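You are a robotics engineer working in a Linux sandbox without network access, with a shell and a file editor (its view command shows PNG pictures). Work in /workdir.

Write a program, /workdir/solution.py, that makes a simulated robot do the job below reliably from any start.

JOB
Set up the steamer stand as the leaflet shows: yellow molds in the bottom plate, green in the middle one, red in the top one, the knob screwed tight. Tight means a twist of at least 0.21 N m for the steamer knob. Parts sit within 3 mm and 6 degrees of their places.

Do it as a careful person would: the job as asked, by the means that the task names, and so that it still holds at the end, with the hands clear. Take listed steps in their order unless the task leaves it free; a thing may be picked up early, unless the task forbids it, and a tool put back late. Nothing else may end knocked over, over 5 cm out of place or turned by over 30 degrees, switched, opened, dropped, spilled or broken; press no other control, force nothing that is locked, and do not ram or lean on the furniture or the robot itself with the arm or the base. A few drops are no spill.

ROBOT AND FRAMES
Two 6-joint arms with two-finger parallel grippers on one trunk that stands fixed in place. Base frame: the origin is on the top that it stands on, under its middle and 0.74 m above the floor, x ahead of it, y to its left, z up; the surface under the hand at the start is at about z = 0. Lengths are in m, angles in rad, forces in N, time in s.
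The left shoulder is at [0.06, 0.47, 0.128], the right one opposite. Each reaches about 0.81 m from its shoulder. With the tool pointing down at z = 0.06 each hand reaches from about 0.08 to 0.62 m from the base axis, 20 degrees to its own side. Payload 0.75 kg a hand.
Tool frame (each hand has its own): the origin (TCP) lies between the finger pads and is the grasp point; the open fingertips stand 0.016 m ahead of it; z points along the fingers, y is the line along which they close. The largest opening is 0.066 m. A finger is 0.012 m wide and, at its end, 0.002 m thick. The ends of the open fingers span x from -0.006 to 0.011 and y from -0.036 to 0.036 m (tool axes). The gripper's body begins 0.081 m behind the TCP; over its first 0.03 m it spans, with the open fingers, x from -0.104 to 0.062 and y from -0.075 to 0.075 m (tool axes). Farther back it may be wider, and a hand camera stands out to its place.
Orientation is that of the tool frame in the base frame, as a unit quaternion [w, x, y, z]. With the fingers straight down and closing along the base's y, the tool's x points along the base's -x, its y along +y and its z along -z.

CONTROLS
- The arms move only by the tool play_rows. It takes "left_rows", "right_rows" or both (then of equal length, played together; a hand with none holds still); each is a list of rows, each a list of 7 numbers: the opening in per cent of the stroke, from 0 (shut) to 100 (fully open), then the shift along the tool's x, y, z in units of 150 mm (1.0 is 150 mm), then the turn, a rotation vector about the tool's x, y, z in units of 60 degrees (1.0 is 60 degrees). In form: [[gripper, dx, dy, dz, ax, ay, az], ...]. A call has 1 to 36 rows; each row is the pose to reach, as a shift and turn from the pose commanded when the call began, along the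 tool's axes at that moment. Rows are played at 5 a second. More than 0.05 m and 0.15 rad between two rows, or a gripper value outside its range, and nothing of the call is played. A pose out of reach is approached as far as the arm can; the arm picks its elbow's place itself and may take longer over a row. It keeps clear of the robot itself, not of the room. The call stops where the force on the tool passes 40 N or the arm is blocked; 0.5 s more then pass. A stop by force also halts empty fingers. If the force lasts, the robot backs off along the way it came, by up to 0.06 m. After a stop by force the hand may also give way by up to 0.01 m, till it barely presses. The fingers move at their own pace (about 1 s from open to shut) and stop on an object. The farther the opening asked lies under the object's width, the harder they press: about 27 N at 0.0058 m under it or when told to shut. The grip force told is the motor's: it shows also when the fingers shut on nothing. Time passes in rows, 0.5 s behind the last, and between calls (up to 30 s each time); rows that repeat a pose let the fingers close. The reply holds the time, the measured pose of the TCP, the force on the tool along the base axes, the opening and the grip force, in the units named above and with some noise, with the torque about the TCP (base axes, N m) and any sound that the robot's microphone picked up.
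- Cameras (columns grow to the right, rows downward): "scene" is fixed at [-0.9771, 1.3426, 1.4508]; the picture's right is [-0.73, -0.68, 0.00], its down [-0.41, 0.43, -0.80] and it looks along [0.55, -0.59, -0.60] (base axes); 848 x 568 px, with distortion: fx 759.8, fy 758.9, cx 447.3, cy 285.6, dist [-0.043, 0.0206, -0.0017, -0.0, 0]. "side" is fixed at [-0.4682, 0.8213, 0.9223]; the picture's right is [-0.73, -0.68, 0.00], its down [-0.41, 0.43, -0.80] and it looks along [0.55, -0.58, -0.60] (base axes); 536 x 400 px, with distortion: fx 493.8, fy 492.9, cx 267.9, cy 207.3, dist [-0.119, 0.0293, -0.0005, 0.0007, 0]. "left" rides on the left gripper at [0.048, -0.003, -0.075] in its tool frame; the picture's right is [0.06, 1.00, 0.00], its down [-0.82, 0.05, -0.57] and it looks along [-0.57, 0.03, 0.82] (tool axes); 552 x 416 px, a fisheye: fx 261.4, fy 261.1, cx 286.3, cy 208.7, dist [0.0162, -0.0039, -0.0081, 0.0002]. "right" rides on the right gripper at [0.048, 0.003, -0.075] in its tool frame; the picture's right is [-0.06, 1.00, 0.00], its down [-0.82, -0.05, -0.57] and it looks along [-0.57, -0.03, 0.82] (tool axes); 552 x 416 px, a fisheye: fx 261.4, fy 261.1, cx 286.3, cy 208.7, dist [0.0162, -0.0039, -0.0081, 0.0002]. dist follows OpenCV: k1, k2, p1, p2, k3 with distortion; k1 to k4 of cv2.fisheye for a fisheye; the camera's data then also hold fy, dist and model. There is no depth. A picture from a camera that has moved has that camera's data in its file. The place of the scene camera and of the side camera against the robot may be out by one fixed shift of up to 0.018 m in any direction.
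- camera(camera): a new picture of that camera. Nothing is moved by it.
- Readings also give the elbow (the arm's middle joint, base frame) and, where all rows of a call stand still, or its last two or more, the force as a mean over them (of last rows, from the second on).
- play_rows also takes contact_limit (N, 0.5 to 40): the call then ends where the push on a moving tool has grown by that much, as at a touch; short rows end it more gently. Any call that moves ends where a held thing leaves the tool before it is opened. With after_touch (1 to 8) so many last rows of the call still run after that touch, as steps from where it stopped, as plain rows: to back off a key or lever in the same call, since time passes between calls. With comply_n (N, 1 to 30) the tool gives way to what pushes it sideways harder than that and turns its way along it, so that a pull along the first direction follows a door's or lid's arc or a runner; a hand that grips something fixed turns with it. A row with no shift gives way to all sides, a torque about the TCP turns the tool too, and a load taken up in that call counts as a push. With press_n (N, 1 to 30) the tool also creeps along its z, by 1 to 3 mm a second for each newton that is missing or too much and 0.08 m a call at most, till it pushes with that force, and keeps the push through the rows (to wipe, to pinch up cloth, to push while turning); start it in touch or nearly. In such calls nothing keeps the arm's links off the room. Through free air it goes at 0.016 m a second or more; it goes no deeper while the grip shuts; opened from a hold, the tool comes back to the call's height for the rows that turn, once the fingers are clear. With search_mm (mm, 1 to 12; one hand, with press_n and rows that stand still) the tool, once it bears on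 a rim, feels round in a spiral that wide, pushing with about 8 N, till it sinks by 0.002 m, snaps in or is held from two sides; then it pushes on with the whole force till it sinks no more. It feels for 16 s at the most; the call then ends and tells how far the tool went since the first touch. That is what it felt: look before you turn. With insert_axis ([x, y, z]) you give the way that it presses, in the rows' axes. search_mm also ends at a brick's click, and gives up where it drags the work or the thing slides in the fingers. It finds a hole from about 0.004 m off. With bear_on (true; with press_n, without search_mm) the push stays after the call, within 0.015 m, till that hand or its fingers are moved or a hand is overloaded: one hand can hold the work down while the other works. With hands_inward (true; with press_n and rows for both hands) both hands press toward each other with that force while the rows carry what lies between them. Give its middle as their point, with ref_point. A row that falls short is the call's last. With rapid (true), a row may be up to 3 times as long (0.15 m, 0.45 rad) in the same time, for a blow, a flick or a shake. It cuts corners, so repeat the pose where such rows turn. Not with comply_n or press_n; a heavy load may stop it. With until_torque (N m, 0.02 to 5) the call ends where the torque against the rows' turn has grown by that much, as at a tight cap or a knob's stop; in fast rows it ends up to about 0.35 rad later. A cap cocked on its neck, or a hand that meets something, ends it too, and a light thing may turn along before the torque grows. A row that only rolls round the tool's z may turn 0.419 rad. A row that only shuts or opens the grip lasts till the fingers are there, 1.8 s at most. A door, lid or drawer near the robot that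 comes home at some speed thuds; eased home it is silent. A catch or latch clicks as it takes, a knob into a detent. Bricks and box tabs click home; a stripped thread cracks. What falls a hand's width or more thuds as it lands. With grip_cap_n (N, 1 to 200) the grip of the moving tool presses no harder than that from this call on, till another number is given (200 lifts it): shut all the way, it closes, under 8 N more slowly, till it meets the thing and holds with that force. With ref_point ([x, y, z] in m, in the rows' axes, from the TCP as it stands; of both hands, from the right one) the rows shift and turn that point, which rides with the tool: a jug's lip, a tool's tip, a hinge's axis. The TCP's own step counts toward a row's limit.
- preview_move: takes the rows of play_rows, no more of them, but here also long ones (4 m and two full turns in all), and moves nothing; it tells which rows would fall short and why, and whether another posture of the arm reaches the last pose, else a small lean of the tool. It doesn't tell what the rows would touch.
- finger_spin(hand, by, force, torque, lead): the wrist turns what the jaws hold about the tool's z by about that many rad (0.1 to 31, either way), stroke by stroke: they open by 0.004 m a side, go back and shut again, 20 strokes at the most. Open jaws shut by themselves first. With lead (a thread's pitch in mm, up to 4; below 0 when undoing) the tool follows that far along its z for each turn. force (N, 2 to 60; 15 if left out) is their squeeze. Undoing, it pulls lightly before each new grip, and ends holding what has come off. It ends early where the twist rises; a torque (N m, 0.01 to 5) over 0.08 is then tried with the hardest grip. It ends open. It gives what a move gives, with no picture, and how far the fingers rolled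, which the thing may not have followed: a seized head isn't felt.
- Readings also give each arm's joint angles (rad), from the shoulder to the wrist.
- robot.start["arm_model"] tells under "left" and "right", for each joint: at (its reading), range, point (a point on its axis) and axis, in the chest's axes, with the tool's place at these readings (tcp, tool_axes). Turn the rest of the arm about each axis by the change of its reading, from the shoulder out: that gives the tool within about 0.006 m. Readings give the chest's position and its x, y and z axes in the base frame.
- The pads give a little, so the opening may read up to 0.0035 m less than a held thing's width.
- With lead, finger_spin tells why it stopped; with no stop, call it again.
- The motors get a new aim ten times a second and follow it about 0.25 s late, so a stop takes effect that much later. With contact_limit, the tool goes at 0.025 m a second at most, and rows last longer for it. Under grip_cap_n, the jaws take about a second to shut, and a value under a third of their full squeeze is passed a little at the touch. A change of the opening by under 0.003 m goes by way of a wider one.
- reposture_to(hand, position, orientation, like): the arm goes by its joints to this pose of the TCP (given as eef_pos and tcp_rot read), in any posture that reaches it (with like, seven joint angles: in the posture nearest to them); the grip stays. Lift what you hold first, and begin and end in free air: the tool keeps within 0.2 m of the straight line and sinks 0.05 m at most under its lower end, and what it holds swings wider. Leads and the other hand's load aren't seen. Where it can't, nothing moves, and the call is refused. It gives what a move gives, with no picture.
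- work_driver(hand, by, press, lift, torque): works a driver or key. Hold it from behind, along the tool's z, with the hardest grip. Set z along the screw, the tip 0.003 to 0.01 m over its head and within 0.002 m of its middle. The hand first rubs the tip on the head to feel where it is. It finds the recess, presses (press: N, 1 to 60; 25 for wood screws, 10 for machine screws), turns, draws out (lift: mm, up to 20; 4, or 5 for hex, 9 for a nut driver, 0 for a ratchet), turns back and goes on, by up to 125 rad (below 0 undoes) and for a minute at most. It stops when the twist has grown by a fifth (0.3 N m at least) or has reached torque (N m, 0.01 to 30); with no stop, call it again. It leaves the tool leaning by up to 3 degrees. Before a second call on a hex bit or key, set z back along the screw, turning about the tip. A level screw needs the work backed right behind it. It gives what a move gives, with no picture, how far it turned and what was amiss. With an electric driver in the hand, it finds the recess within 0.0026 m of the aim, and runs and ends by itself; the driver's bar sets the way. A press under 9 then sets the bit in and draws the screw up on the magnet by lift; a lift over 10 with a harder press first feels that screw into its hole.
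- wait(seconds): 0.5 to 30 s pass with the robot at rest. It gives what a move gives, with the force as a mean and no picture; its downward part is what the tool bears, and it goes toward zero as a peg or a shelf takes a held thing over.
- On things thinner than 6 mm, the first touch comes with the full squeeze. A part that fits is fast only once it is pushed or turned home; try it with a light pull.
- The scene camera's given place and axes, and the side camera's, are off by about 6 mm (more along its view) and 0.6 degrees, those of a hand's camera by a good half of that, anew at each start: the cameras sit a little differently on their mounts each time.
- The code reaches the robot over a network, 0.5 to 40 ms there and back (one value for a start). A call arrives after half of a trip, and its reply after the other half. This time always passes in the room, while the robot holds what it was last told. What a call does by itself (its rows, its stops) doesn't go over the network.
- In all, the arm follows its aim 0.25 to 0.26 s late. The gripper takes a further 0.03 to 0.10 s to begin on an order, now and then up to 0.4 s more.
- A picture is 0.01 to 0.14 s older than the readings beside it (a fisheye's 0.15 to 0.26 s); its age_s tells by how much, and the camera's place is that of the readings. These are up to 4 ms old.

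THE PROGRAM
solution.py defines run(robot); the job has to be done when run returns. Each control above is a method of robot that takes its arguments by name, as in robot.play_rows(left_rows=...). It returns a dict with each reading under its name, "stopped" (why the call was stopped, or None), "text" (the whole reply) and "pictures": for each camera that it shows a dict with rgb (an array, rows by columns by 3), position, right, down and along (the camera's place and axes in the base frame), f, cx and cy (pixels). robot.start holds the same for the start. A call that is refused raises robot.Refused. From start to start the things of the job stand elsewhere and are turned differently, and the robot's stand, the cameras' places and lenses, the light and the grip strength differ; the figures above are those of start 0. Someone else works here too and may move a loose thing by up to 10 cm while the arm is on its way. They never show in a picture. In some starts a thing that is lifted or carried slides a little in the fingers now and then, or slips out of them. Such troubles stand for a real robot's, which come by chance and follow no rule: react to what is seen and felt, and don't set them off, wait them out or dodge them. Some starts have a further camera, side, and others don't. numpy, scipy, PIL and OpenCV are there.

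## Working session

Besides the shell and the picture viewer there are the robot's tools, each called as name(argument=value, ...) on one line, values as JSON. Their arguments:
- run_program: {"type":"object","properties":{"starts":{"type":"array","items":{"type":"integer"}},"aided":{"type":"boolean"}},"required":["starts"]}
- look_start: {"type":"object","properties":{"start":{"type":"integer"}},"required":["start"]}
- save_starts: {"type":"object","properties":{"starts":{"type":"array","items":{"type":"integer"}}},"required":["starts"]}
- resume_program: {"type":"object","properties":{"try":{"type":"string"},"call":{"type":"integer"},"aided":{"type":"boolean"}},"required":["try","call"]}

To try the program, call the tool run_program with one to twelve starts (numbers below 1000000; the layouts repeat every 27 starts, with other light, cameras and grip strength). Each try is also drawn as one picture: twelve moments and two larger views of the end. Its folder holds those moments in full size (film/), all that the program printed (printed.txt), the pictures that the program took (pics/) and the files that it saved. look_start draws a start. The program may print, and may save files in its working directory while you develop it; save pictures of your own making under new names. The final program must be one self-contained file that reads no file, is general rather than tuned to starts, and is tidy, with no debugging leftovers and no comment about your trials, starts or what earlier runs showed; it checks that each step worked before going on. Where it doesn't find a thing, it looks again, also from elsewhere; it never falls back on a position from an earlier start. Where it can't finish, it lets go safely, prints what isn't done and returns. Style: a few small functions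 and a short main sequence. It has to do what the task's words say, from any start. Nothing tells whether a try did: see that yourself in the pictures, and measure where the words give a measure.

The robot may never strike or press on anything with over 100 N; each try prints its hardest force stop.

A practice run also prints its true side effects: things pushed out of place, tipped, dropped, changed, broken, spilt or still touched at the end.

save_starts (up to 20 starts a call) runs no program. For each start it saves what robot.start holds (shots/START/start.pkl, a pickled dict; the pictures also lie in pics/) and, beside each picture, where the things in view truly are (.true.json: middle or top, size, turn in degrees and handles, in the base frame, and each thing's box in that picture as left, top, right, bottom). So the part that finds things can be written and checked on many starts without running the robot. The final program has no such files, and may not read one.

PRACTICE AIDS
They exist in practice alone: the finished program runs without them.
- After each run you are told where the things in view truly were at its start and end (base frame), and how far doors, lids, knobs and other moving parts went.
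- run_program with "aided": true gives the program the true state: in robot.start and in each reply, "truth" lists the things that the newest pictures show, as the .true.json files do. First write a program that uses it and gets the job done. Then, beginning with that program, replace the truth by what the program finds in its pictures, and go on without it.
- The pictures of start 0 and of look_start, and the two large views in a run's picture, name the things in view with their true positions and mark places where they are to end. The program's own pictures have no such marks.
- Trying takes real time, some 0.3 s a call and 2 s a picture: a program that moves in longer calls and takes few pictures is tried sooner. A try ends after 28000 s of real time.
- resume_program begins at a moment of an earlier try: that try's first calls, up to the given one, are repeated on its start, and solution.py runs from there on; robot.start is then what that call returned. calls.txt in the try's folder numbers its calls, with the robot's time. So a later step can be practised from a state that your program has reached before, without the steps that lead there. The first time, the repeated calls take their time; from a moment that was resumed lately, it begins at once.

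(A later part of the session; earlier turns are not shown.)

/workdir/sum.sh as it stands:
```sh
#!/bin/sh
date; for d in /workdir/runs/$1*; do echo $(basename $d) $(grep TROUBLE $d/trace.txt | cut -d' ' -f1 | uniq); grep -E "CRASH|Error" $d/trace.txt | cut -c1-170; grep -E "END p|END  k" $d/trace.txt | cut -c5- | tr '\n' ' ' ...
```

run_program(starts=[0,2,37,8,15,24,28,12], aided=true)

```text
start 0: the program ran to its end; ended at 881 s after 247 calls; force stops 0; side effects: none; picture: runs/020_start0/film.png
truly, at the start (base frame, m): steamer foot middle [0.223, 0.068, 0.091], turned 30.0 degrees; steamer plate middle [0.217, 0.468, 0.033], turned -179.0 degrees; batter mold middle [0.245, -0.101, 0.024], turned -95.0 degrees; batter mold middle [0.302, -0.241, 0.024], turned -95.0 degrees; batter mold middle [0.378, -0.18, 0.024], turned -95.0 degrees; steamer plate middle [0.201, 0.259, 0.033], turned 29.0 degrees; batter mold middle [0.239, -0.167, 0.024], turned -95.0 degrees; batter mold middle [0.315, -0.107, 0.024], turned -95.0 degrees; batter mold middle [0.372, -0.247, 0.024], turned -95.0 degrees; steamer plate middle [0.399, 0.347, 0.033], turned -32.0 degrees; batter mold middle [0.233, -0.234, 0.024], turned -95.0 degrees; batter mold middle [0.309, -0.174, 0.024], turned -95.0 degrees; batter mold middle [0.404, -0.101, 0.024], turned -109.0 degrees; steamer knob middle [0.296, -0.311, 0.028], turned -95.0 degrees; steamer mold board middle [0.305, -0.207, 0.005], turned -95.0 degrees; steamer stand leaflet middle [0.586, -0.038, 0.133], turned -87.0 degrees
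truly, at the end (base frame, m): steamer foot middle [0.223, 0.068, 0.091], turned 30.0 degrees; steamer plate middle [0.217, 0.468, 0.033], turned -179.0 degrees; batter mold middle [0.245, -0.101, 0.024], turned -95.0 degrees; batter mold middle [0.302, -0.241, 0.024], turned -95.0 degrees; batter mold middle [0.378, -0.18, 0.024], turned -95.0 degrees; steamer plate middle [0.201, 0.259, 0.033], turned 29.0 degrees; batter mold middle [0.239, -0.167, 0.024], turned -95.0 degrees; batter mold middle [0.315, -0.107, 0.024], turned -95.0 degrees; batter mold middle [0.372, -0.247, 0.024], turned -95.0 degrees; steamer plate middle [0.399, 0.347, 0.033], turned -32.0 degrees; batter mold middle [0.233, -0.234, 0.024], turned -95.0 degrees; batter mold middle [0.309, -0.174, 0.024], turned -95.0 degrees; batter mold middle [0.404, -0.101, 0.024], turned -109.0 degrees; steamer knob middle [0.296, -0.311, 0.028], turned -95.0 degrees; steamer plate board middle [0.333, 0.349, 0.005], turned -92.0 degrees; steamer mold board middle [0.305, -0.207, 0.005], turned -95.0 degrees
Trouble: there is no sure way to grip the plate
Trouble: there is no sure way to grip the plate
Trouble: there is no sure way to grip the plate
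Trouble: there is no sure way to grip the plate
Trouble: there is no sure way to grip the plate
Trouble: there is no sure way to grip the plate
Not done: plate 1, yellow molds, plate 2, green molds, plate 3, red molds, knob

start 2: the program ran to its end; ended at 806 s after 237 calls; force stops 0; side effects: none; picture: runs/020_start2/film.png
truly, at the start (base frame, m): steamer foot middle [0.241, 0.049, 0.091], turned 8.0 degrees; steamer plate middle [0.276, 0.394, 0.033], turned -90.0 degrees; batter mold middle [0.179, -0.148, 0.014], turned -100.0 degrees; batter mold middle [0.343, -0.297, 0.024], turned -87.0 degrees; batter mold middle [0.41, -0.226, 0.024], turned -87.0 degrees; steamer plate middle [0.186, 0.225, 0.03], turned 101.0 degrees; batter mold middle [0.27, -0.234, 0.024], turned -87.0 degrees; batter mold middle [0.336, -0.163, 0.024], turned -87.0 degrees; batter mold middle [0.413, -0.293, 0.024], turned -87.0 degrees; steamer plate middle [0.406, 0.32, 0.033], turned -30.0 degrees; batter mold middle [0.273, -0.301, 0.024], turned -87.0 degrees; batter mold middle [0.34, -0.23, 0.024], turned -87.0 degrees; batter mold middle [0.406, -0.159, 0.024], turned -87.0 degrees; steamer knob middle [0.347, -0.368, 0.028], turned -87.0 degrees; steamer mold board middle [0.342, -0.263, 0.005], turned -87.0 degrees; steamer stand leaflet middle [0.595, -0.06, 0.133], turned -87.0 degrees
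truly, at the end (base frame, m): steamer foot middle [0.241, 0.049, 0.091], turned 8.0 degrees; steamer plate middle [0.276, 0.394, 0.033], turned -90.0 degrees; batter mold middle [0.179, -0.148, 0.014], turned -100.0 degrees; batter mold middle [0.343, -0.297, 0.024], turned -87.0 degrees; batter mold middle [0.41, -0.226, 0.024], turned -87.0 degrees; steamer plate middle [0.186, 0.225, 0.03], turned 101.0 degrees; batter mold middle [0.27, -0.234, 0.024], turned -87.0 degrees; batter mold middle [0.336, -0.163, 0.024], turned -87.0 degrees; batter mold middle [0.413, -0.293, 0.024], turned -87.0 degrees; steamer plate middle [0.406, 0.32, 0.033], turned -30.0 degrees; batter mold middle [0.273, -0.301, 0.024], turned -87.0 degrees; batter mold middle [0.34, -0.23, 0.024], turned -87.0 degrees; batter mold middle [0.406, -0.159, 0.024], turned -87.0 degrees; steamer knob middle [0.347, -0.368, 0.028], turned -87.0 degrees; steamer plate board middle [0.34, 0.32, 0.005], turned -90.0 degrees; steamer mold board middle [0.342, -0.263, 0.005], turned -87.0 degrees
Trouble: there is no sure way to grip the plate
Trouble: there is no sure way to grip the plate
Trouble: there is no sure way to grip the plate
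Trouble: there is no sure way to grip the plate
Trouble: there is no sure way to grip the plate
Trouble: there is no sure way to grip the plate
Not done: plate 1, yellow molds, plate 2, green molds, plate 3, red molds, knob

start 37: the program ran to its end; ended at 856 s after 239 calls; force stops 0; side effects: none; picture: runs/020_start37/film.png
truly, at the start (base frame, m): steamer foot middle [0.349, -0.004, 0.091], turned -153.0 degrees; steamer plate middle [0.211, 0.444, 0.033], turned 93.0 degrees; batter mold middle [0.27, -0.141, 0.024], turned -96.0 degrees; batter mold middle [0.326, -0.282, 0.024], turned -96.0 degrees; batter mold middle [0.44, -0.223, 0.024], turned -41.0 degrees; steamer plate middle [0.301, 0.216, 0.032], turned -4.0 degrees; batter mold middle [0.263, -0.208, 0.024], turned -96.0 degrees; batter mold middle [0.34, -0.149, 0.024], turned -96.0 degrees; batter mold middle [0.395, -0.289, 0.024], turned -96.0 degrees; steamer plate middle [0.475, 0.396, 0.033], turned 83.0 degrees; batter mold middle [0.256, -0.275, 0.024], turned -96.0 degrees; batter mold middle [0.333, -0.215, 0.024], turned -96.0 degrees; batter mold middle [0.467, -0.152, 0.018], turned 98.0 degrees; steamer knob middle [0.337, -0.346, 0.028], turned 38.0 degrees; steamer mold board middle [0.329, -0.248, 0.005], turned -96.0 degrees; steamer stand leaflet middle [0.612, 0.043, 0.133], turned -92.0 degrees
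truly, at the end (base frame, m): steamer foot middle [0.348, -0.002, 0.091], turned -153.0 degrees; steamer plate middle [0.211, 0.444, 0.033], turned 93.0 degrees; batter mold middle [0.27, -0.141, 0.024], turned -96.0 degrees; batter mold middle [0.326, -0.282, 0.024], turned -96.0 degrees; batter mold middle [0.44, -0.223, 0.024], turned -41.0 degrees; steamer plate middle [0.301, 0.216, 0.032], turned -4.0 degrees; batter mold middle [0.263, -0.208, 0.024], turned -96.0 degrees; batter mold middle [0.34, -0.149, 0.024], turned -96.0 degrees; batter mold middle [0.395, -0.289, 0.024], turned -96.0 degrees; steamer plate middle [0.475, 0.396, 0.033], turned 83.0 degrees; batter mold middle [0.256, -0.275, 0.024], turned -96.0 degrees; batter mold middle [0.333, -0.215, 0.024], turned -96.0 degrees; batter mold middle [0.467, -0.152, 0.018], turned 98.0 degrees; steamer knob middle [0.337, -0.346, 0.028], turned 38.0 degrees; steamer mold board middle [0.329, -0.248, 0.005], turned -96.0 degrees; steamer plate board middle [0.348, 0.369, 0.005], turned -87.0 degrees
Trouble: there is no sure way to grip the foot
solution.py:258: RuntimeWarning: divide by zero encountered in divide
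  distance = norm(outline[:, :2] + way[:, :2] * (z - outline[:, 2:3]) / way[:, 2:], axis=2)
solution.py:258: RuntimeWarning: invalid value encountered in divide
  distance = norm(outline[:, :2] + way[:, :2] * (z - outline[:, 2:3]) / way[:, 2:], axis=2)
Trouble: there is no sure way to grip the foot
Trouble: there is no sure way to grip the foot
Trouble: there is no sure way to grip the foot
Trouble: there is no sure way to grip the foot
Trouble: there is no sure way to grip the foot
Not done: plate 1, yellow molds, plate 2, green molds, plate 3, red molds, knob

start 8: the program ran to its end; ended at 849 s after 237 calls; force stops 0; side effects: none; picture: runs/020_start8/film.png
truly, at the start (base frame, m): steamer foot middle [0.391, 0.038, 0.091], turned 162.0 degrees; steamer plate middle [0.278, 0.373, 0.033], turned -98.0 degrees; batter mold middle [0.248, -0.199, 0.024], turned -80.0 degrees; batter mold middle [0.329, -0.323, 0.024], turned 172.0 degrees; batter mold middle [0.397, -0.242, 0.024], turned -80.0 degrees; steamer plate middle [0.182, 0.151, 0.031], turned -121.0 degrees; batter mold middle [0.259, -0.266, 0.024], turned -80.0 degrees; batter mold middle [0.317, -0.188, 0.024], turned -80.0 degrees; batter mold middle [0.408, -0.308, 0.024], turned -80.0 degrees; steamer plate middle [0.396, 0.281, 0.033], turned -38.0 degrees; batter mold middle [0.27, -0.332, 0.024], turned -80.0 degrees; batter mold middle [0.328, -0.254, 0.024], turned -80.0 degrees; batter mold middle [0.386, -0.176, 0.024], turned -80.0 degrees; steamer knob middle [0.351, -0.39, 0.028], turned -80.0 degrees; steamer mold board middle [0.333, -0.286, 0.005], turned -80.0 degrees; steamer plate board middle [0.33, 0.291, 0.005], turned -98.0 degrees
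truly, at the end (base frame, m): steamer foot middle [0.391, 0.038, 0.091], turned 162.0 degrees; steamer plate middle [0.278, 0.373, 0.033], turned -98.0 degrees; batter mold middle [0.248, -0.199, 0.024], turned -80.0 degrees; batter mold middle [0.329, -0.323, 0.024], turned 172.0 degrees; batter mold middle [0.397, -0.242, 0.024], turned -80.0 degrees; steamer plate middle [0.182, 0.151, 0.031], turned -121.0 degrees; batter mold middle [0.259, -0.266, 0.024], turned -80.0 degrees; batter mold middle [0.317, -0.188, 0.024], turned -80.0 degrees; batter mold middle [0.408, -0.308, 0.024], turned -80.0 degrees; steamer plate middle [0.396, 0.281, 0.033], turned -38.0 degrees; batter mold middle [0.27, -0.332, 0.024], turned -80.0 degrees; batter mold middle [0.328, -0.254, 0.024], turned -80.0 degrees; batter mold middle [0.386, -0.176, 0.024], turned -80.0 degrees; steamer knob middle [0.351, -0.39, 0.028], turned -80.0 degrees; steamer plate board middle [0.33, 0.291, 0.005], turned -98.0 degrees; steamer mold board middle [0.333, -0.286, 0.005], turned -80.0 degrees
solution.py:258: RuntimeWarning: divide by zero encountered in divide
  distance = norm(outline[:, :2] + way[:, :2] * (z - outline[:, 2:3]) / way[:, 2:], axis=2)
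solution.py:258: RuntimeWarning: invalid value encountered in divide
  distance = norm(outline[:, :2] + way[:, :2] * (z - outline[:, 2:3]) / way[:, 2:], axis=2)
Trouble: there is no sure way to grip the foot
Trouble: there is no sure way to grip the foot
Trouble: there is no sure way to grip the foot
Trouble: there is no sure way to grip the foot
Trouble: there is no sure way to grip the foot
Trouble: there is no sure way to grip the foot
Not done: plate 1, yellow molds, plate 2, green molds, plate 3, red molds, knob

start 15: the program ran to its end; ended at 917 s after 273 calls; force stops 0; side effects: none; picture: runs/020_start15/film.png
truly, at the start (base frame, m): steamer foot middle [0.158, 0.048, 0.091], turned 43.0 degrees; steamer plate middle [0.276, 0.394, 0.033], turned -90.0 degrees; batter mold middle [0.172, -0.148, 0.014], turned 83.0 degrees; batter mold middle [0.339, -0.279, 0.024], turned -88.0 degrees; batter mold middle [0.468, -0.207, 0.018], turned 148.0 degrees; steamer plate middle [0.276, 0.246, 0.033], turned -90.0 degrees; batter mold middle [0.267, -0.214, 0.024], turned -88.0 degrees; batter mold middle [0.288, -0.15, 0.024], turned 159.0 degrees; batter mold middle [0.409, -0.277, 0.024], turned -88.0 degrees; steamer plate middle [0.406, 0.32, 0.033], turned -30.0 degrees; batter mold middle [0.269, -0.281, 0.024], turned -88.0 degrees; batter mold middle [0.337, -0.212, 0.024], turned -88.0 degrees; batter mold middle [0.405, -0.143, 0.024], turned -88.0 degrees; steamer knob middle [0.341, -0.35, 0.028], turned -88.0 degrees; steamer mold board middle [0.338, -0.245, 0.005], turned -88.0 degrees; steamer plate board middle [0.34, 0.32, 0.005], turned -90.0 degrees
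truly, at the end (base frame, m): steamer foot middle [0.225, 0.049, 0.091], turned 161.0 degrees; steamer plate middle [0.276, 0.394, 0.033], turned -90.0 degrees; batter mold middle [0.172, -0.148, 0.014], turned 83.0 degrees; batter mold middle [0.339, -0.279, 0.024], turned -88.0 degrees; batter mold middle [0.468, -0.207, 0.018], turned 148.0 degrees; steamer plate middle [0.276, 0.246, 0.033], turned -90.0 degrees; batter mold middle [0.267, -0.214, 0.024], turned -88.0 degrees; batter mold middle [0.288, -0.15, 0.024], turned 159.0 degrees; batter mold middle [0.409, -0.277, 0.024], turned -88.0 degrees; steamer plate middle [0.406, 0.32, 0.033], turned -30.0 degrees; batter mold middle [0.269, -0.281, 0.024], turned -88.0 degrees; batter mold middle [0.337, -0.212, 0.024], turned -88.0 degrees; batter mold middle [0.405, -0.143, 0.024], turned -88.0 degrees; steamer knob middle [0.341, -0.35, 0.028], turned -88.0 degrees; steamer plate board middle [0.34, 0.32, 0.005], turned -90.0 degrees; steamer mold board middle [0.338, -0.245, 0.005], turned -88.0 degrees
Trouble: there is no sure way to grip the foot
Trouble: there is no sure way to grip the foot
Trouble: there is no sure way to grip the foot
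Trouble: there is no sure way to grip the plate
Trouble: there is no sure way to grip the plate
Trouble: there is no sure way to grip the plate
Not done: plate 1, yellow molds, plate 2, green molds, plate 3, red molds, knob

start 24: the program ran to its end; ended at 828 s after 238 calls; force stops 0; side effects: none; picture: runs/020_start24/film.png
truly, at the start (base frame, m): steamer foot middle [0.193, 0.055, 0.091], turned 158.0 degrees; steamer plate middle [0.276, 0.394, 0.033], turned -90.0 degrees; batter mold middle [0.217, -0.131, 0.018], turned 12.0 degrees; batter mold middle [0.332, -0.299, 0.024], turned -97.0 degrees; batter mold middle [0.409, -0.24, 0.024], turned -97.0 degrees; steamer plate middle [0.276, 0.246, 0.033], turned -90.0 degrees; batter mold middle [0.27, -0.224, 0.024], turned -97.0 degrees; batter mold middle [0.348, -0.165, 0.024], turned -97.0 degrees; batter mold middle [0.401, -0.307, 0.024], turned -97.0 degrees; steamer plate middle [0.406, 0.32, 0.033], turned -30.0 degrees; batter mold middle [0.262, -0.29, 0.024], turned -97.0 degrees; batter mold middle [0.34, -0.232, 0.024], turned -97.0 degrees; batter mold middle [0.417, -0.174, 0.024], turned -97.0 degrees; steamer knob middle [0.324, -0.369, 0.028], turned -97.0 degrees; steamer mold board middle [0.336, -0.265, 0.005], turned -97.0 degrees; steamer plate board middle [0.34, 0.32, 0.005], turned -90.0 degrees
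truly, at the end (base frame, m): steamer foot middle [0.193, 0.055, 0.091], turned 158.0 degrees; steamer plate middle [0.276, 0.394, 0.033], turned -90.0 degrees; batter mold middle [0.217, -0.131, 0.018], turned 12.0 degrees; batter mold middle [0.332, -0.299, 0.024], turned -97.0 degrees; batter mold middle [0.409, -0.24, 0.024], turned -97.0 degrees; steamer plate middle [0.276, 0.246, 0.033], turned -90.0 degrees; batter mold middle [0.27, -0.224, 0.024], turned -97.0 degrees; batter mold middle [0.348, -0.165, 0.024], turned -97.0 degrees; batter mold middle [0.401, -0.307, 0.024], turned -97.0 degrees; steamer plate middle [0.406, 0.32, 0.033], turned -30.0 degrees; batter mold middle [0.262, -0.29, 0.024], turned -97.0 degrees; batter mold middle [0.34, -0.232, 0.024], turned -97.0 degrees; batter mold middle [0.417, -0.174, 0.024], turned -97.0 degrees; steamer knob middle [0.324, -0.369, 0.028], turned -97.0 degrees; steamer plate board middle [0.34, 0.32, 0.005], turned -90.0 degrees; steamer mold board middle [0.336, -0.265, 0.005], turned -97.0 degrees
Trouble: there is no sure way to grip the foot
Trouble: there is no sure way to grip the foot
Trouble: there is no sure way to grip the foot
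solution.py:258: RuntimeWarning: divide by zero encountered in divide
  distance = norm(outline[:, :2] + way[:, :2] * (z - outline[:, 2:3]) / way[:, 2:], axis=2)
solution.py:258: RuntimeWarning: invalid value encountered in divide
  distance = norm(outline[:, :2] + way[:, :2] * (z - outline[:, 2:3]) / way[:, 2:], axis=2)
Trouble: there is no sure way to grip the foot
Trouble: there is no sure way to grip the foot
Trouble: there is no sure way to grip the foot
Not done: plate 1, yellow molds, plate 2, green molds, plate 3, red molds, knob

start 28: the program ran to its end; ended at 819 s after 236 calls; force stops 0; side effects: none; picture: runs/020_start28/film.png
truly, at the start (base frame, m): steamer foot middle [0.206, 0.064, 0.091], turned -96.0 degrees; steamer plate middle [0.226, 0.444, 0.033], turned -90.0 degrees; batter mold middle [0.221, -0.062, 0.024], turned -101.0 degrees; batter mold middle [0.264, -0.207, 0.024], turned -101.0 degrees; batter mold middle [0.346, -0.154, 0.024], turned -101.0 degrees; steamer plate middle [0.226, 0.296, 0.033], turned -90.0 degrees; batter mold middle [0.208, -0.128, 0.024], turned -101.0 degrees; batter mold middle [0.29, -0.075, 0.024], turned -101.0 degrees; batter mold middle [0.333, -0.22, 0.024], turned -101.0 degrees; steamer plate middle [0.356, 0.37, 0.033], turned -30.0 degrees; batter mold middle [0.195, -0.193, 0.024], turned -101.0 degrees; batter mold middle [0.277, -0.141, 0.024], turned -101.0 degrees; batter mold middle [0.409, -0.096, 0.019], turned 108.0 degrees; steamer knob middle [0.25, -0.276, 0.028], turned -101.0 degrees; steamer mold board middle [0.271, -0.173, 0.005], turned -101.0 degrees; steamer stand leaflet middle [0.556, 0.072, 0.133], turned -90.0 degrees
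truly, at the end (base frame, m): steamer foot middle [0.206, 0.064, 0.091], turned -96.0 degrees; steamer plate middle [0.226, 0.444, 0.033], turned -90.0 degrees; batter mold middle [0.221, -0.062, 0.024], turned -101.0 degrees; batter mold middle [0.264, -0.207, 0.024], turned -101.0 degrees; batter mold middle [0.346, -0.154, 0.024], turned -101.0 degrees; steamer plate middle [0.226, 0.296, 0.033], turned -90.0 degrees; batter mold middle [0.208, -0.128, 0.024], turned -101.0 degrees; batter mold middle [0.29, -0.075, 0.024], turned -101.0 degrees; batter mold middle [0.333, -0.22, 0.024], turned -101.0 degrees; steamer plate middle [0.356, 0.37, 0.033], turned -30.0 degrees; batter mold middle [0.195, -0.193, 0.024], turned -101.0 degrees; batter mold middle [0.277, -0.141, 0.024], turned -101.0 degrees; batter mold middle [0.409, -0.096, 0.019], turned 108.0 degrees; steamer knob middle [0.25, -0.276, 0.028], turned -101.0 degrees; steamer plate board middle [0.29, 0.37, 0.005], turned -90.0 degrees; steamer mold board middle [0.271, -0.173, 0.005], turned -101.0 degrees
Trouble: there is no sure way to grip the foot
Trouble: there is no sure way to grip the foot
Trouble: there is no sure way to grip the foot
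Trouble: there is no sure way to grip the foot
Trouble: there is no sure way to grip the foot
Trouble: there is no sure way to grip the foot
Not done: plate 1, yellow molds, plate 2, green molds, plate 3, red molds, knob

start 12: the program ran to its end; ended at 897 s after 249 calls; force stops 0; side effects: none; picture: runs/020_start12/film.png
truly, at the start (base frame, m): steamer foot middle [0.407, -0.057, 0.091], turned -32.0 degrees; steamer plate middle [0.245, 0.402, 0.033], turned 15.0 degrees; batter mold middle [0.253, -0.23, 0.024], turned -84.0 degrees; batter mold middle [0.337, -0.356, 0.024], turned -84.0 degrees; batter mold middle [0.399, -0.281, 0.024], turned -84.0 degrees; steamer plate middle [0.193, 0.198, 0.031], turned -21.0 degrees; batter mold middle [0.26, -0.296, 0.024], turned -84.0 degrees; batter mold middle [0.322, -0.222, 0.024], turned -84.0 degrees; batter mold middle [0.425, -0.343, 0.024], turned -92.0 degrees; steamer plate middle [0.469, 0.319, 0.033], turned -89.0 degrees; batter mold middle [0.267, -0.363, 0.024], turned -84.0 degrees; batter mold middle [0.33, -0.289, 0.024], turned -84.0 degrees; batter mold middle [0.392, -0.215, 0.024], turned -84.0 degrees; steamer knob middle [0.344, -0.426, 0.028], turned -84.0 degrees; steamer mold board middle [0.333, -0.322, 0.005], turned -84.0 degrees; steamer stand leaflet middle [0.609, -0.044, 0.133], turned -89.0 degrees
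truly, at the end (base frame, m): steamer foot middle [0.407, -0.057, 0.091], turned -32.0 degrees; steamer plate middle [0.245, 0.402, 0.033], turned 15.0 degrees; batter mold middle [0.253, -0.23, 0.024], turned -84.0 degrees; batter mold middle [0.337, -0.356, 0.024], turned -84.0 degrees; batter mold middle [0.399, -0.281, 0.024], turned -84.0 degrees; steamer plate middle [0.193, 0.198, 0.031], turned -21.0 degrees; batter mold middle [0.26, -0.296, 0.024], turned -84.0 degrees; batter mold middle [0.322, -0.222, 0.024], turned -84.0 degrees; batter mold middle [0.425, -0.343, 0.024], turned -92.0 degrees; steamer plate middle [0.469, 0.319, 0.033], turned -89.0 degrees; batter mold middle [0.267, -0.363, 0.024], turned -84.0 degrees; batter mold middle [0.33, -0.289, 0.024], turned -84.0 degrees; batter mold middle [0.392, -0.215, 0.024], turned -84.0 degrees; steamer knob middle [0.344, -0.426, 0.028], turned -84.0 degrees; steamer mold board middle [0.333, -0.322, 0.005], turned -84.0 degrees; steamer plate board middle [0.34, 0.302, 0.005], turned -90.0 degrees
Trouble: there is no sure way to grip the foot
Trouble: there is no sure way to grip the foot
Trouble: there is no sure way to grip the foot
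Trouble: the foot is no longer there
Trouble: the foot is no longer there
Trouble: there is no sure way to grip the foot
Not done: plate 1, yellow molds, plate 2, green molds, plate 3, red molds, knob
```

```bash
cd /workdir && ./sum.sh 020
```

```text
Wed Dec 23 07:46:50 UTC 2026
020_start0 29 47 65 83 101 119
plate r400 z33 t0 y61; r192 z33 t0 y29; r330 z33 t0 y88;  knob r386 z28 t0 y265; END  mold r170 z24 t0; r319 z24 t0; r292 z24 t0; r236 z24 t0; r198 z24 t0; r348 z24 t0; r302 z24 t0; r257 z24 t0; r248 z24 t0;;
 line
020_start12 33 49 65 79 95 115
plate r333 z31 t8 y99; r487 z33 t0 y15; r381 z33 t0 y31;  knob r374 z28 t0 y276; END  mold r232 z24 t0; r307 z24 t0; r224 z24 t0; r281 z24 t0; r186 z24 t0; r287 z24 t0; r337 z24 t0; r244 z24 t0; r159 z24 t0;;
 line
020_start15 28 44 60 85 103 121
plate r349 z33 t0 y30; r203 z33 t0 y30; r326 z33 t0 y90;  knob r416 z28 t0 y272; END  mold r204 z14 t0; r353 z18 t59; r347 z24 t0; r266 z24 t0; r209 z24 t0; r374 z24 t0; r333 z24 t0; r284 z24 t0; r263 z24 t0;;
 line
020_start2 29 47 65 83 101 119
plate r184 z30 t7 y101; r347 z33 t0 y30; r317 z33 t0 y90;  knob r430 z28 t0 y273; END  mold r207 z14 t0; r361 z24 t0; r323 z24 t0; r284 z24 t0; r232 z24 t0; r383 z24 t0; r351 z24 t0; r296 z24 t0; r265 z24 t0;;
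 line
020_start24 28 44 60 76 92 108
plate r349 z33 t0 y30; r208 z33 t0 y30; r340 z33 t0 y90;  knob r444 z28 t0 y263; END  mold r188 z18 t59; r380 z24 t0; r366 z24 t0; r289 z24 t0; r269 z24 t0; r418 z24 t0; r352 z24 t0; r322 z24 t0; r320 z24 t0;;
 line
020_start28 28 44 60 76 92 108
plate r381 z33 t0 y30; r233 z33 t0 y30; r341 z33 t0 y90;  knob r343 z28 t0 y259; END  mold r258 z19 t37; r127 z24 t0; r277 z24 t0; r259 z24 t0; r192 z24 t0; r162 z24 t0; r311 z24 t0; r257 z24 t0; r217 z24 t0;;
 line
020_start37 29 45 61 77 93 109
plate r223 z32 t9 y116; r467 z33 t0 y93; r418 z33 t0 y83;  knob r344 z28 t0 y38; END  mold r191 z18 t23; r159 z24 t0; r281 z24 t0; r239 z24 t0; r223 z24 t0; r147 z24 t0; r291 z24 t0; r288 z24 t0; r214 z24 t0;;
 line
020_start8 29 45 61 77 93 109
plate r238 z31 t7 y119; r354 z33 t0 y22; r243 z33 t0 y82;  knob r430 z28 t0 y280; END  mold r277 z24 t0; r366 z24 t0; r280 z24 t0; r331 z24 t0; r238 z24 t0; r346 z24 t0; r389 z24 t0; r299 z24 t0; r214 z24 t0;;
 line
```

```bash
cd /workdir && wc -l src/*.py && cat src/g_steps.py src/z_main.py
```

```text
   91 src/a_geometry.py
  127 src/b_view.py
  101 src/c_models.py
  213 src/d_arm.py
   87 src/e_parts.py
  159 src/f_bench.py
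  272 src/g_steps.py
   28 src/z_main.py
 1078 total
# ---------------------------------------------------------------- handling

GAPE = 0.018                                            # how much wider than a part the fingers come down
SWING = 5.6                                             # rad that the wrist turns the knob at a time
TIGHT = 0.21                                            # N m


def plan(bench, arm, part, goal):
    """The grip (tool pose in the part's axes) that serves best both where the part lies and at the
    goal, the goal turned to suit it, and whether there is room for it."""
    kind, turns = part.kind, sweep(rz=np.arange(0, 360, part.kind.period))
    take, put = [np.array([arm.rate(T @ turns @ grip, (kind.width, kind.width + gape),
                                    bench.posts(arm, T[0, 3] + kind.posts[0][0] + 0.02), HOVER) for grip in kind.grips])
                 for T, gape in ((part.pose, GAPE), (up(0.004) @ goal, 0.01))]
    worst = np.minimum(take.max(1), put.max(1))
    choice = np.argmax(2 * worst + take.max(1) + put.max(1) - 2 * kind.grips[:, 2, 2])
    trace('plan', kind.name, choice, take[choice].max().round(2), put[choice].max().round(2))
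    turn = turns[take[choice].argmax()]
    return turn @ kind.grips[choice], goal @ turns[put[choice].argmax()] @ inv(turn), worst[choice] > 0


def pick(bench, arm, part, goal):
    """Take a part up. Gives the goal, turned as it suits the grip."""
    bench.use(arm).grip = STROKE
    for _ in range(4):
        grip, turned_goal, possible = plan(bench, arm, part, goal)
        before, part = part, bench.look_again(arm, part, grip)
        like = part.pose @ sweep(rz=np.arange(0, 360, part.kind.period))
        part = part._replace(pose=like[norm(turn_of(inv(before.pose) @ like), axis=1).argmin()])
        if possible and agree(before.pose @ grip, part.pose @ grip, 0.008, 10):
            break
    else:
        raise Trouble(f"there is no sure way to grip the {part.kind.name}")
    arm.grip = part.kind.width + GAPE
    bench.go(arm, up(HOVER - 0.01) @ part.pose @ grip)
    arm.settle(part.pose @ grip)
    arm.grasp(part.kind)
    bench.forget(part)
    if bench.stand is None or gap(part.pose, bench.stand) > 0.09:
        arm.vacated = part.pose
    arm.load, arm.held = part, inv(arm.tool) @ part.pose
    arm.move(up(0.03) @ arm.tool)
    if part.kind is not FOOT:
        look_in_hand(arm)
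    return turned_goal


def let_go(arm):
    """Open, and rise clear of the part."""
    arm.load = None
    arm.set_grip(min(STROKE, arm.opening + 0.012))
    arm.move(up(HOVER) @ arm.tool)


def set_down(bench, arm, spot):
    turned, posts = spot @ sweep(rz=range(0, 360, 10)), bench.posts(arm, spot[0, 3] + 0.04)
    goal = turned[arm.rate(up(0.004) @ turned @ inv(arm.held), [arm.opening + 0.01], posts, HOVER).argmax()]
    part = arm.load._replace(pose=goal)
    bench.go(arm, up(0.02) @ goal @ inv(arm.held))
    arm.sink(goal @ inv(arm.held), np.arange(-0.012, 0.005, 0.004))
    let_go(arm)
    bench.loose.append(part)


def thread(bench, arm, kind, underside):
    """Fetch a part and get the rod's tip into its bore. Gives the tool's pose at the entry."""
    entry = inv(bench.stand) @ pick(bench, arm, bench.find(kind), bench.stand @ up(ROD + underside))
    for radius, count in ((0.001, 0), (0.0018, 6), (0.0034, 10)):
        middle = up(0.02) @ bench.stand @ entry @ inv(arm.held)
        beside = middle @ sweep(y=(-100, 100) if kind is PLATE else (-50, 50))
        beside = beside[arm.rate(beside, [kind.width], bench.posts(arm, 0), 0).argmax()]
        bench.sight_stand([look_in_hand(bench.go(arm, T)) for T in (beside, middle)], turns=0)
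        for nudge in [(0, 0, 0), *ring(radius, 0, count)[:, :3]]:
            goal = pose(nudge) @ bench.stand @ entry @ inv(arm.held)
            arm.settle(up(0.005) @ goal, 0.0005)
            inside = arm.sink(goal, (0.002, 0.006, 0.01), 0.0045)
            trace('peck', np.round(nudge, 4), inside, ((place(arm.tool) - place(goal)) * 1000).round(1), arm.reply[arm.name + '_force'])
            if inside:
                arm.load = None
                return goal
    raise Trouble(f"the {kind.name} does not go onto the rod")


def free_hands(bench):
    """After trouble: rise clear, and put back whatever is still held."""
    for arm in bench.arms:
        if arm.load and arm.opening > arm.load.kind.width / 3:
            arm.move(up(0.02) @ arm.tool)
        elif arm.adrift or not arm.grip:
            let_go(arm)
        if arm.adrift:
            arm.anchor()
        if arm.load:
            set_down(bench, arm, arm.vacated)


# ---------------------------------------------------------------- steps

def wake(bench):
    """Calibrate the hand cameras."""
    for arm in bench.arms:
        if not any(bench.lookout(arm, number).calibrate() for number in (1, 0, 4)):
            raise Trouble(f"the {arm.name} camera does not show the fingertips")


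def true_up(bench):
    """Find the joints' zero errors: with them the foot stands level and at one place in every picture."""
    bench.loose = []
    foot = bench.find(FOOT)
    seen = [[(arm.angles, inv(arm.tool) @ part.pose) for view in bench.circle(arm, foot.pose, 7)
             for part in spot([view], FOOT, around(foot.pose, 0, 80, 4))[-1:]] for arm in bench.arms]
    if min(map(len, seen)) < 4:
        raise Trouble("the foot is not seen well enough")

    def misfit(x):
        terms = []
        for arm, offsets, pairs in zip(bench.arms, (x[:6], x[6:12]), seen):
            q, feet = map(np.array, zip(*pairs))
            feet = arm.forward(q + offsets) @ feet
            drift = place(arm.forward(q + offsets) - arm.forward(q)).mean(0)
            terms += [(place(feet) - (*x[12:], 0)) / (0.001, 0.001, 0.002), feet[:, :2, 2] / 0.006,
                      drift / 0.006, offsets / (0.04, 0.03, 0.03, 0.1, 0.06, 0.04)]
        return np.concatenate([term.ravel() for term in terms])

    rough = least_squares(misfit, np.r_[np.zeros(12), foot.pose[:2, 3]], loss="soft_l1")
    result = least_squares(misfit, rough.x, loss="cauchy")
    trace('offsets', (result.x[:12] / DEG).round(1), result.x[12:], [len(s) for s in seen], np.percentile(abs(result.fun), (50, 75, 90)).round(2))
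    if np.percentile(abs(result.fun), 75) > 2:
        raise Trouble("the pictures of the foot disagree")
    bench.left.offsets, bench.right.offsets, middle = np.split(result.x, (6, 12))
    bench.loose = [foot._replace(pose=pose((*middle, 0)))]


def place_foot(bench):
    """Have the foot stand on bare table where both arms work well; it is moved only if need be."""
    bench.stand = None
    foot, views = bench.find(FOOT), bench.survey()
    spots = around(foot.pose, 0, 250, 5)
    rim = apply(spots, np.vstack([ring(r, 0.005, 24)[:, :3] for r in (0.03, 0.055, 0.068)]))
    taken = np.max([view.sample(np.float32(view.like[..., PLAIN] < 0.5) * view.open, view.project(rim)) for view in views], 0)
    faults = [gap(spots, pose(bench.left.shoulder)) - 0.47, gap(spots, pose(bench.right.shoulder)) - 0.565,
              0.23 - spots[:, 0, 3], taken.mean(1)]
    faults += [0.08 + part.kind.posts[0][0] - gap(spots, part.pose) for part in bench.loose if part is not foot]
    goal = spots[(np.clip(faults, 0, None).sum(0) + 0.1 * gap(spots, foot.pose)).argmin()]
    trace('foot to', goal)
    if gap(goal, foot.pose) > 0.012:
        set_down(bench, bench.left, pick(bench, bench.left, foot, goal))
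        foot = bench.find(FOOT)
    bench.forget(foot)
    x, y = bench.right.shoulder[:2] - foot.pose[:2, 3]
    bench.bearing = np.arctan2(y, x)                    # one hole of each plate faces the right arm
    bench.stand = pose(place(foot.pose)) @ about_z(bench.bearing)


def line_up(bench):
    """Turn the top plate, if need be, until its holes stand over those of the others."""
    arm = bench.left
    for _ in range(5):
        bench.find_stand(arm)
        error = wrap(bench.bearing - heading(bench.stand), 120 * DEG)
        trace('line', error / DEG)
        if abs(error) < (4 if bench.plates == 1 else 2.3) * DEG:
            bench.bearing -= error / bench.plates
            return
        plate = Part(PLATE, bench.stand @ up(deck(bench.plates) + 0.006), 1)
        grip, arm.grip = plan(bench, arm, plate, plate.pose)[0], PLATE.width + GAPE
        bench.go(arm, up(HOVER) @ plate.pose @ grip).settle(plate.pose @ grip)
        arm.grasp(PLATE)
        bench.sight_stand([arm.look()], 24)
        arm.move(plate.pose @ about_z(wrap(bench.bearing - heading(bench.stand), 120 * DEG)) @ grip)
        let_go(arm)
    raise Trouble("the plates do not line up")


def add_plate(bench, tier):
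    arm, depth = bench.left, ROD + 0.003 - deck(tier)
    if not bench.plates:
        place_foot(bench)
    if bench.plates < tier:
        bench.find_stand(arm)
        entry = thread(bench, arm, PLATE, 0.003)
        bench.plates, bench.filled = tier, []
        down = arm.sink(entry, [*np.arange(0.018, depth - 0.004, 0.008), depth], 0.008)
        trace('down', down, ((place(arm.tool) - place(up(-depth) @ entry)) * 1000).round(1), arm.reply[arm.name + '_force'])
        let_go(arm)
    line_up(bench)


def add_mold(bench, kind, hole):
    arm = bench.right
    seat = inv(bench.stand) @ pick(bench, arm, bench.find(kind), bench.seats()[hole])
    bench.sight_stand([look_in_hand(bench.go(arm, up(HOVER) @ bench.stand @ seat @ inv(arm.held)))], 6)
    goal = bench.stand @ seat @ inv(arm.held)
    arm.settle(up(0.018) @ goal)
    down = arm.sink(goal, (-0.01, -0.004))
    trace('down', down, ((place(arm.tool) - place(goal)) * 1000).round(1))
    let_go(arm)
    mold = locate(bench.peer(arm, goal), kind, bench.seats()[hole])
    trace('seated', kind.name, mold.pose, 'off', fmt(inv(bench.seats()[hole]) @ mold.pose), round(mold.support, 2))
    if not agree(mold.pose, bench.seats()[hole], 0.005, 11):
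        raise Trouble(f"the {kind.name} does not sit in its hole")
    bench.filled.append(hole)


def fill_plate(bench, kind):
    bench.inspect(bench.right)
    for hole in (2, 1, 0):
        if hole not in bench.filled:
            add_mold(bench, kind, hole)
    bench.inspect(bench.right)
    if len(bench.filled) < 3:
        raise Trouble(f"a {kind.name} has left its hole")
    line_up(bench)


def grip_knob(bench, arm, aside, force):
    """Grip the knob from straight above, the wrist wound back and its axis so far aside, and bear down
    so that the foot does not spin."""
    def over(T):
        q = arm.joints(pose(place(T)) @ up(0.006) @ about_y(np.pi))
        return arm.forward(np.r_[q[:5], -SWING / 2]) @ pose((-aside, 0, 0))

    guess = bench.stand @ up(KNOB_HEIGHT)
    bench.go(arm, up(HOVER) @ over(guess)).move(over(guess))
    knob = locate([arm.look()], CAP, guess)
    trace('again', 'knob', knob.pose, knob.support)
    if knob.support < 0.4:
        raise Trouble("the knob is not on the rod")
    bench.stand[:2, 3] = knob.pose[:2, 3]
    arm.settle(over(knob.pose), 0.0007)
    arm.grasp(CAP)
    arm.bear_down(force)


def run_down(bench, arm):
    """Turn the knob by one swing of the wrist. Tells whether it has come up against the hub."""
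    grip_knob(bench, arm, 0, 12)
    with suppress(Trouble):
        arm.play(arm.command @ about_z(np.linspace(0, SWING, 29)), until_torque=0.18)
    seated = arm.adrift or arm.reply[arm.name + "_moment"][2] > 0.24
    trace('swing', arm.reply['stopped'], arm.reply['left_moment'], arm.reply['left_force'])
    free_hands(bench)
    return seated


def tighten(bench, arm):
    """Turn the knob on slowly. Gives the twist that it has borne, less the wrist's own friction."""
    friction, torques = np.mean([arm.twist() for _ in range(5)][1:]), [0, 0, 0]
    grip_knob(bench, arm, 0.003, 17)
    while np.mean(torques[-4:]) < 1.7 * TIGHT and len(torques) < 20:
        torques.append(arm.twist() - friction)
    trace('torques', friction, np.round(torques[3:], 2), arm.reply['left_force'], arm.opening)
    free_hands(bench)
    return np.convolve(torques, np.ones(4) / 4).max()


def add_knob(bench):
    knob = locate([bench.find_stand(bench.right)], CAP, bench.stand @ up(KNOB_HEIGHT))
    trace('on rod', 'knob', knob.pose, knob.support)
    if knob.support < 0.45:
        thread(bench, bench.right, CAP, 0.028)
        let_go(bench.right)
    bench.find_stand(bench.left)
    if not any(run_down(bench, bench.left) and tighten(bench, bench.left) > 1.25 * TIGHT for _ in range(10)):
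        raise Trouble("the knob does not get tight")


def park(bench):
    for arm in bench.arms:
        bench.lookout(arm)


def attempt(bench, step):
    """Carry a step out; after trouble take stock and try again. Tells whether it was done."""
    for tries in range(6):
        try:
            free_hands(bench)
            if tries:
                bench.survey()
            step(bench)
            return True
        except (Trouble, bench.left.robot.Refused) as trouble:
            print("Trouble:", trouble)
            trace('TROUBLE', trouble)
    return False


def run(robot):
    bench = Bench(robot)
    steps = {"camera calibration": wake, "arm calibration": true_up}
    for tier, kind in enumerate(MOLDS, 1):
        steps[f"plate {tier}"] = partial(add_plate, tier=tier)
        steps[f"{kind.name}s"] = partial(fill_plate, kind=kind)
    steps["knob"] = add_knob
    for name in list(steps):
        if not attempt(bench, steps[name]):
            print("Not done:", ", ".join(steps))
            break
        del steps[name]
    attempt(bench, park)
```

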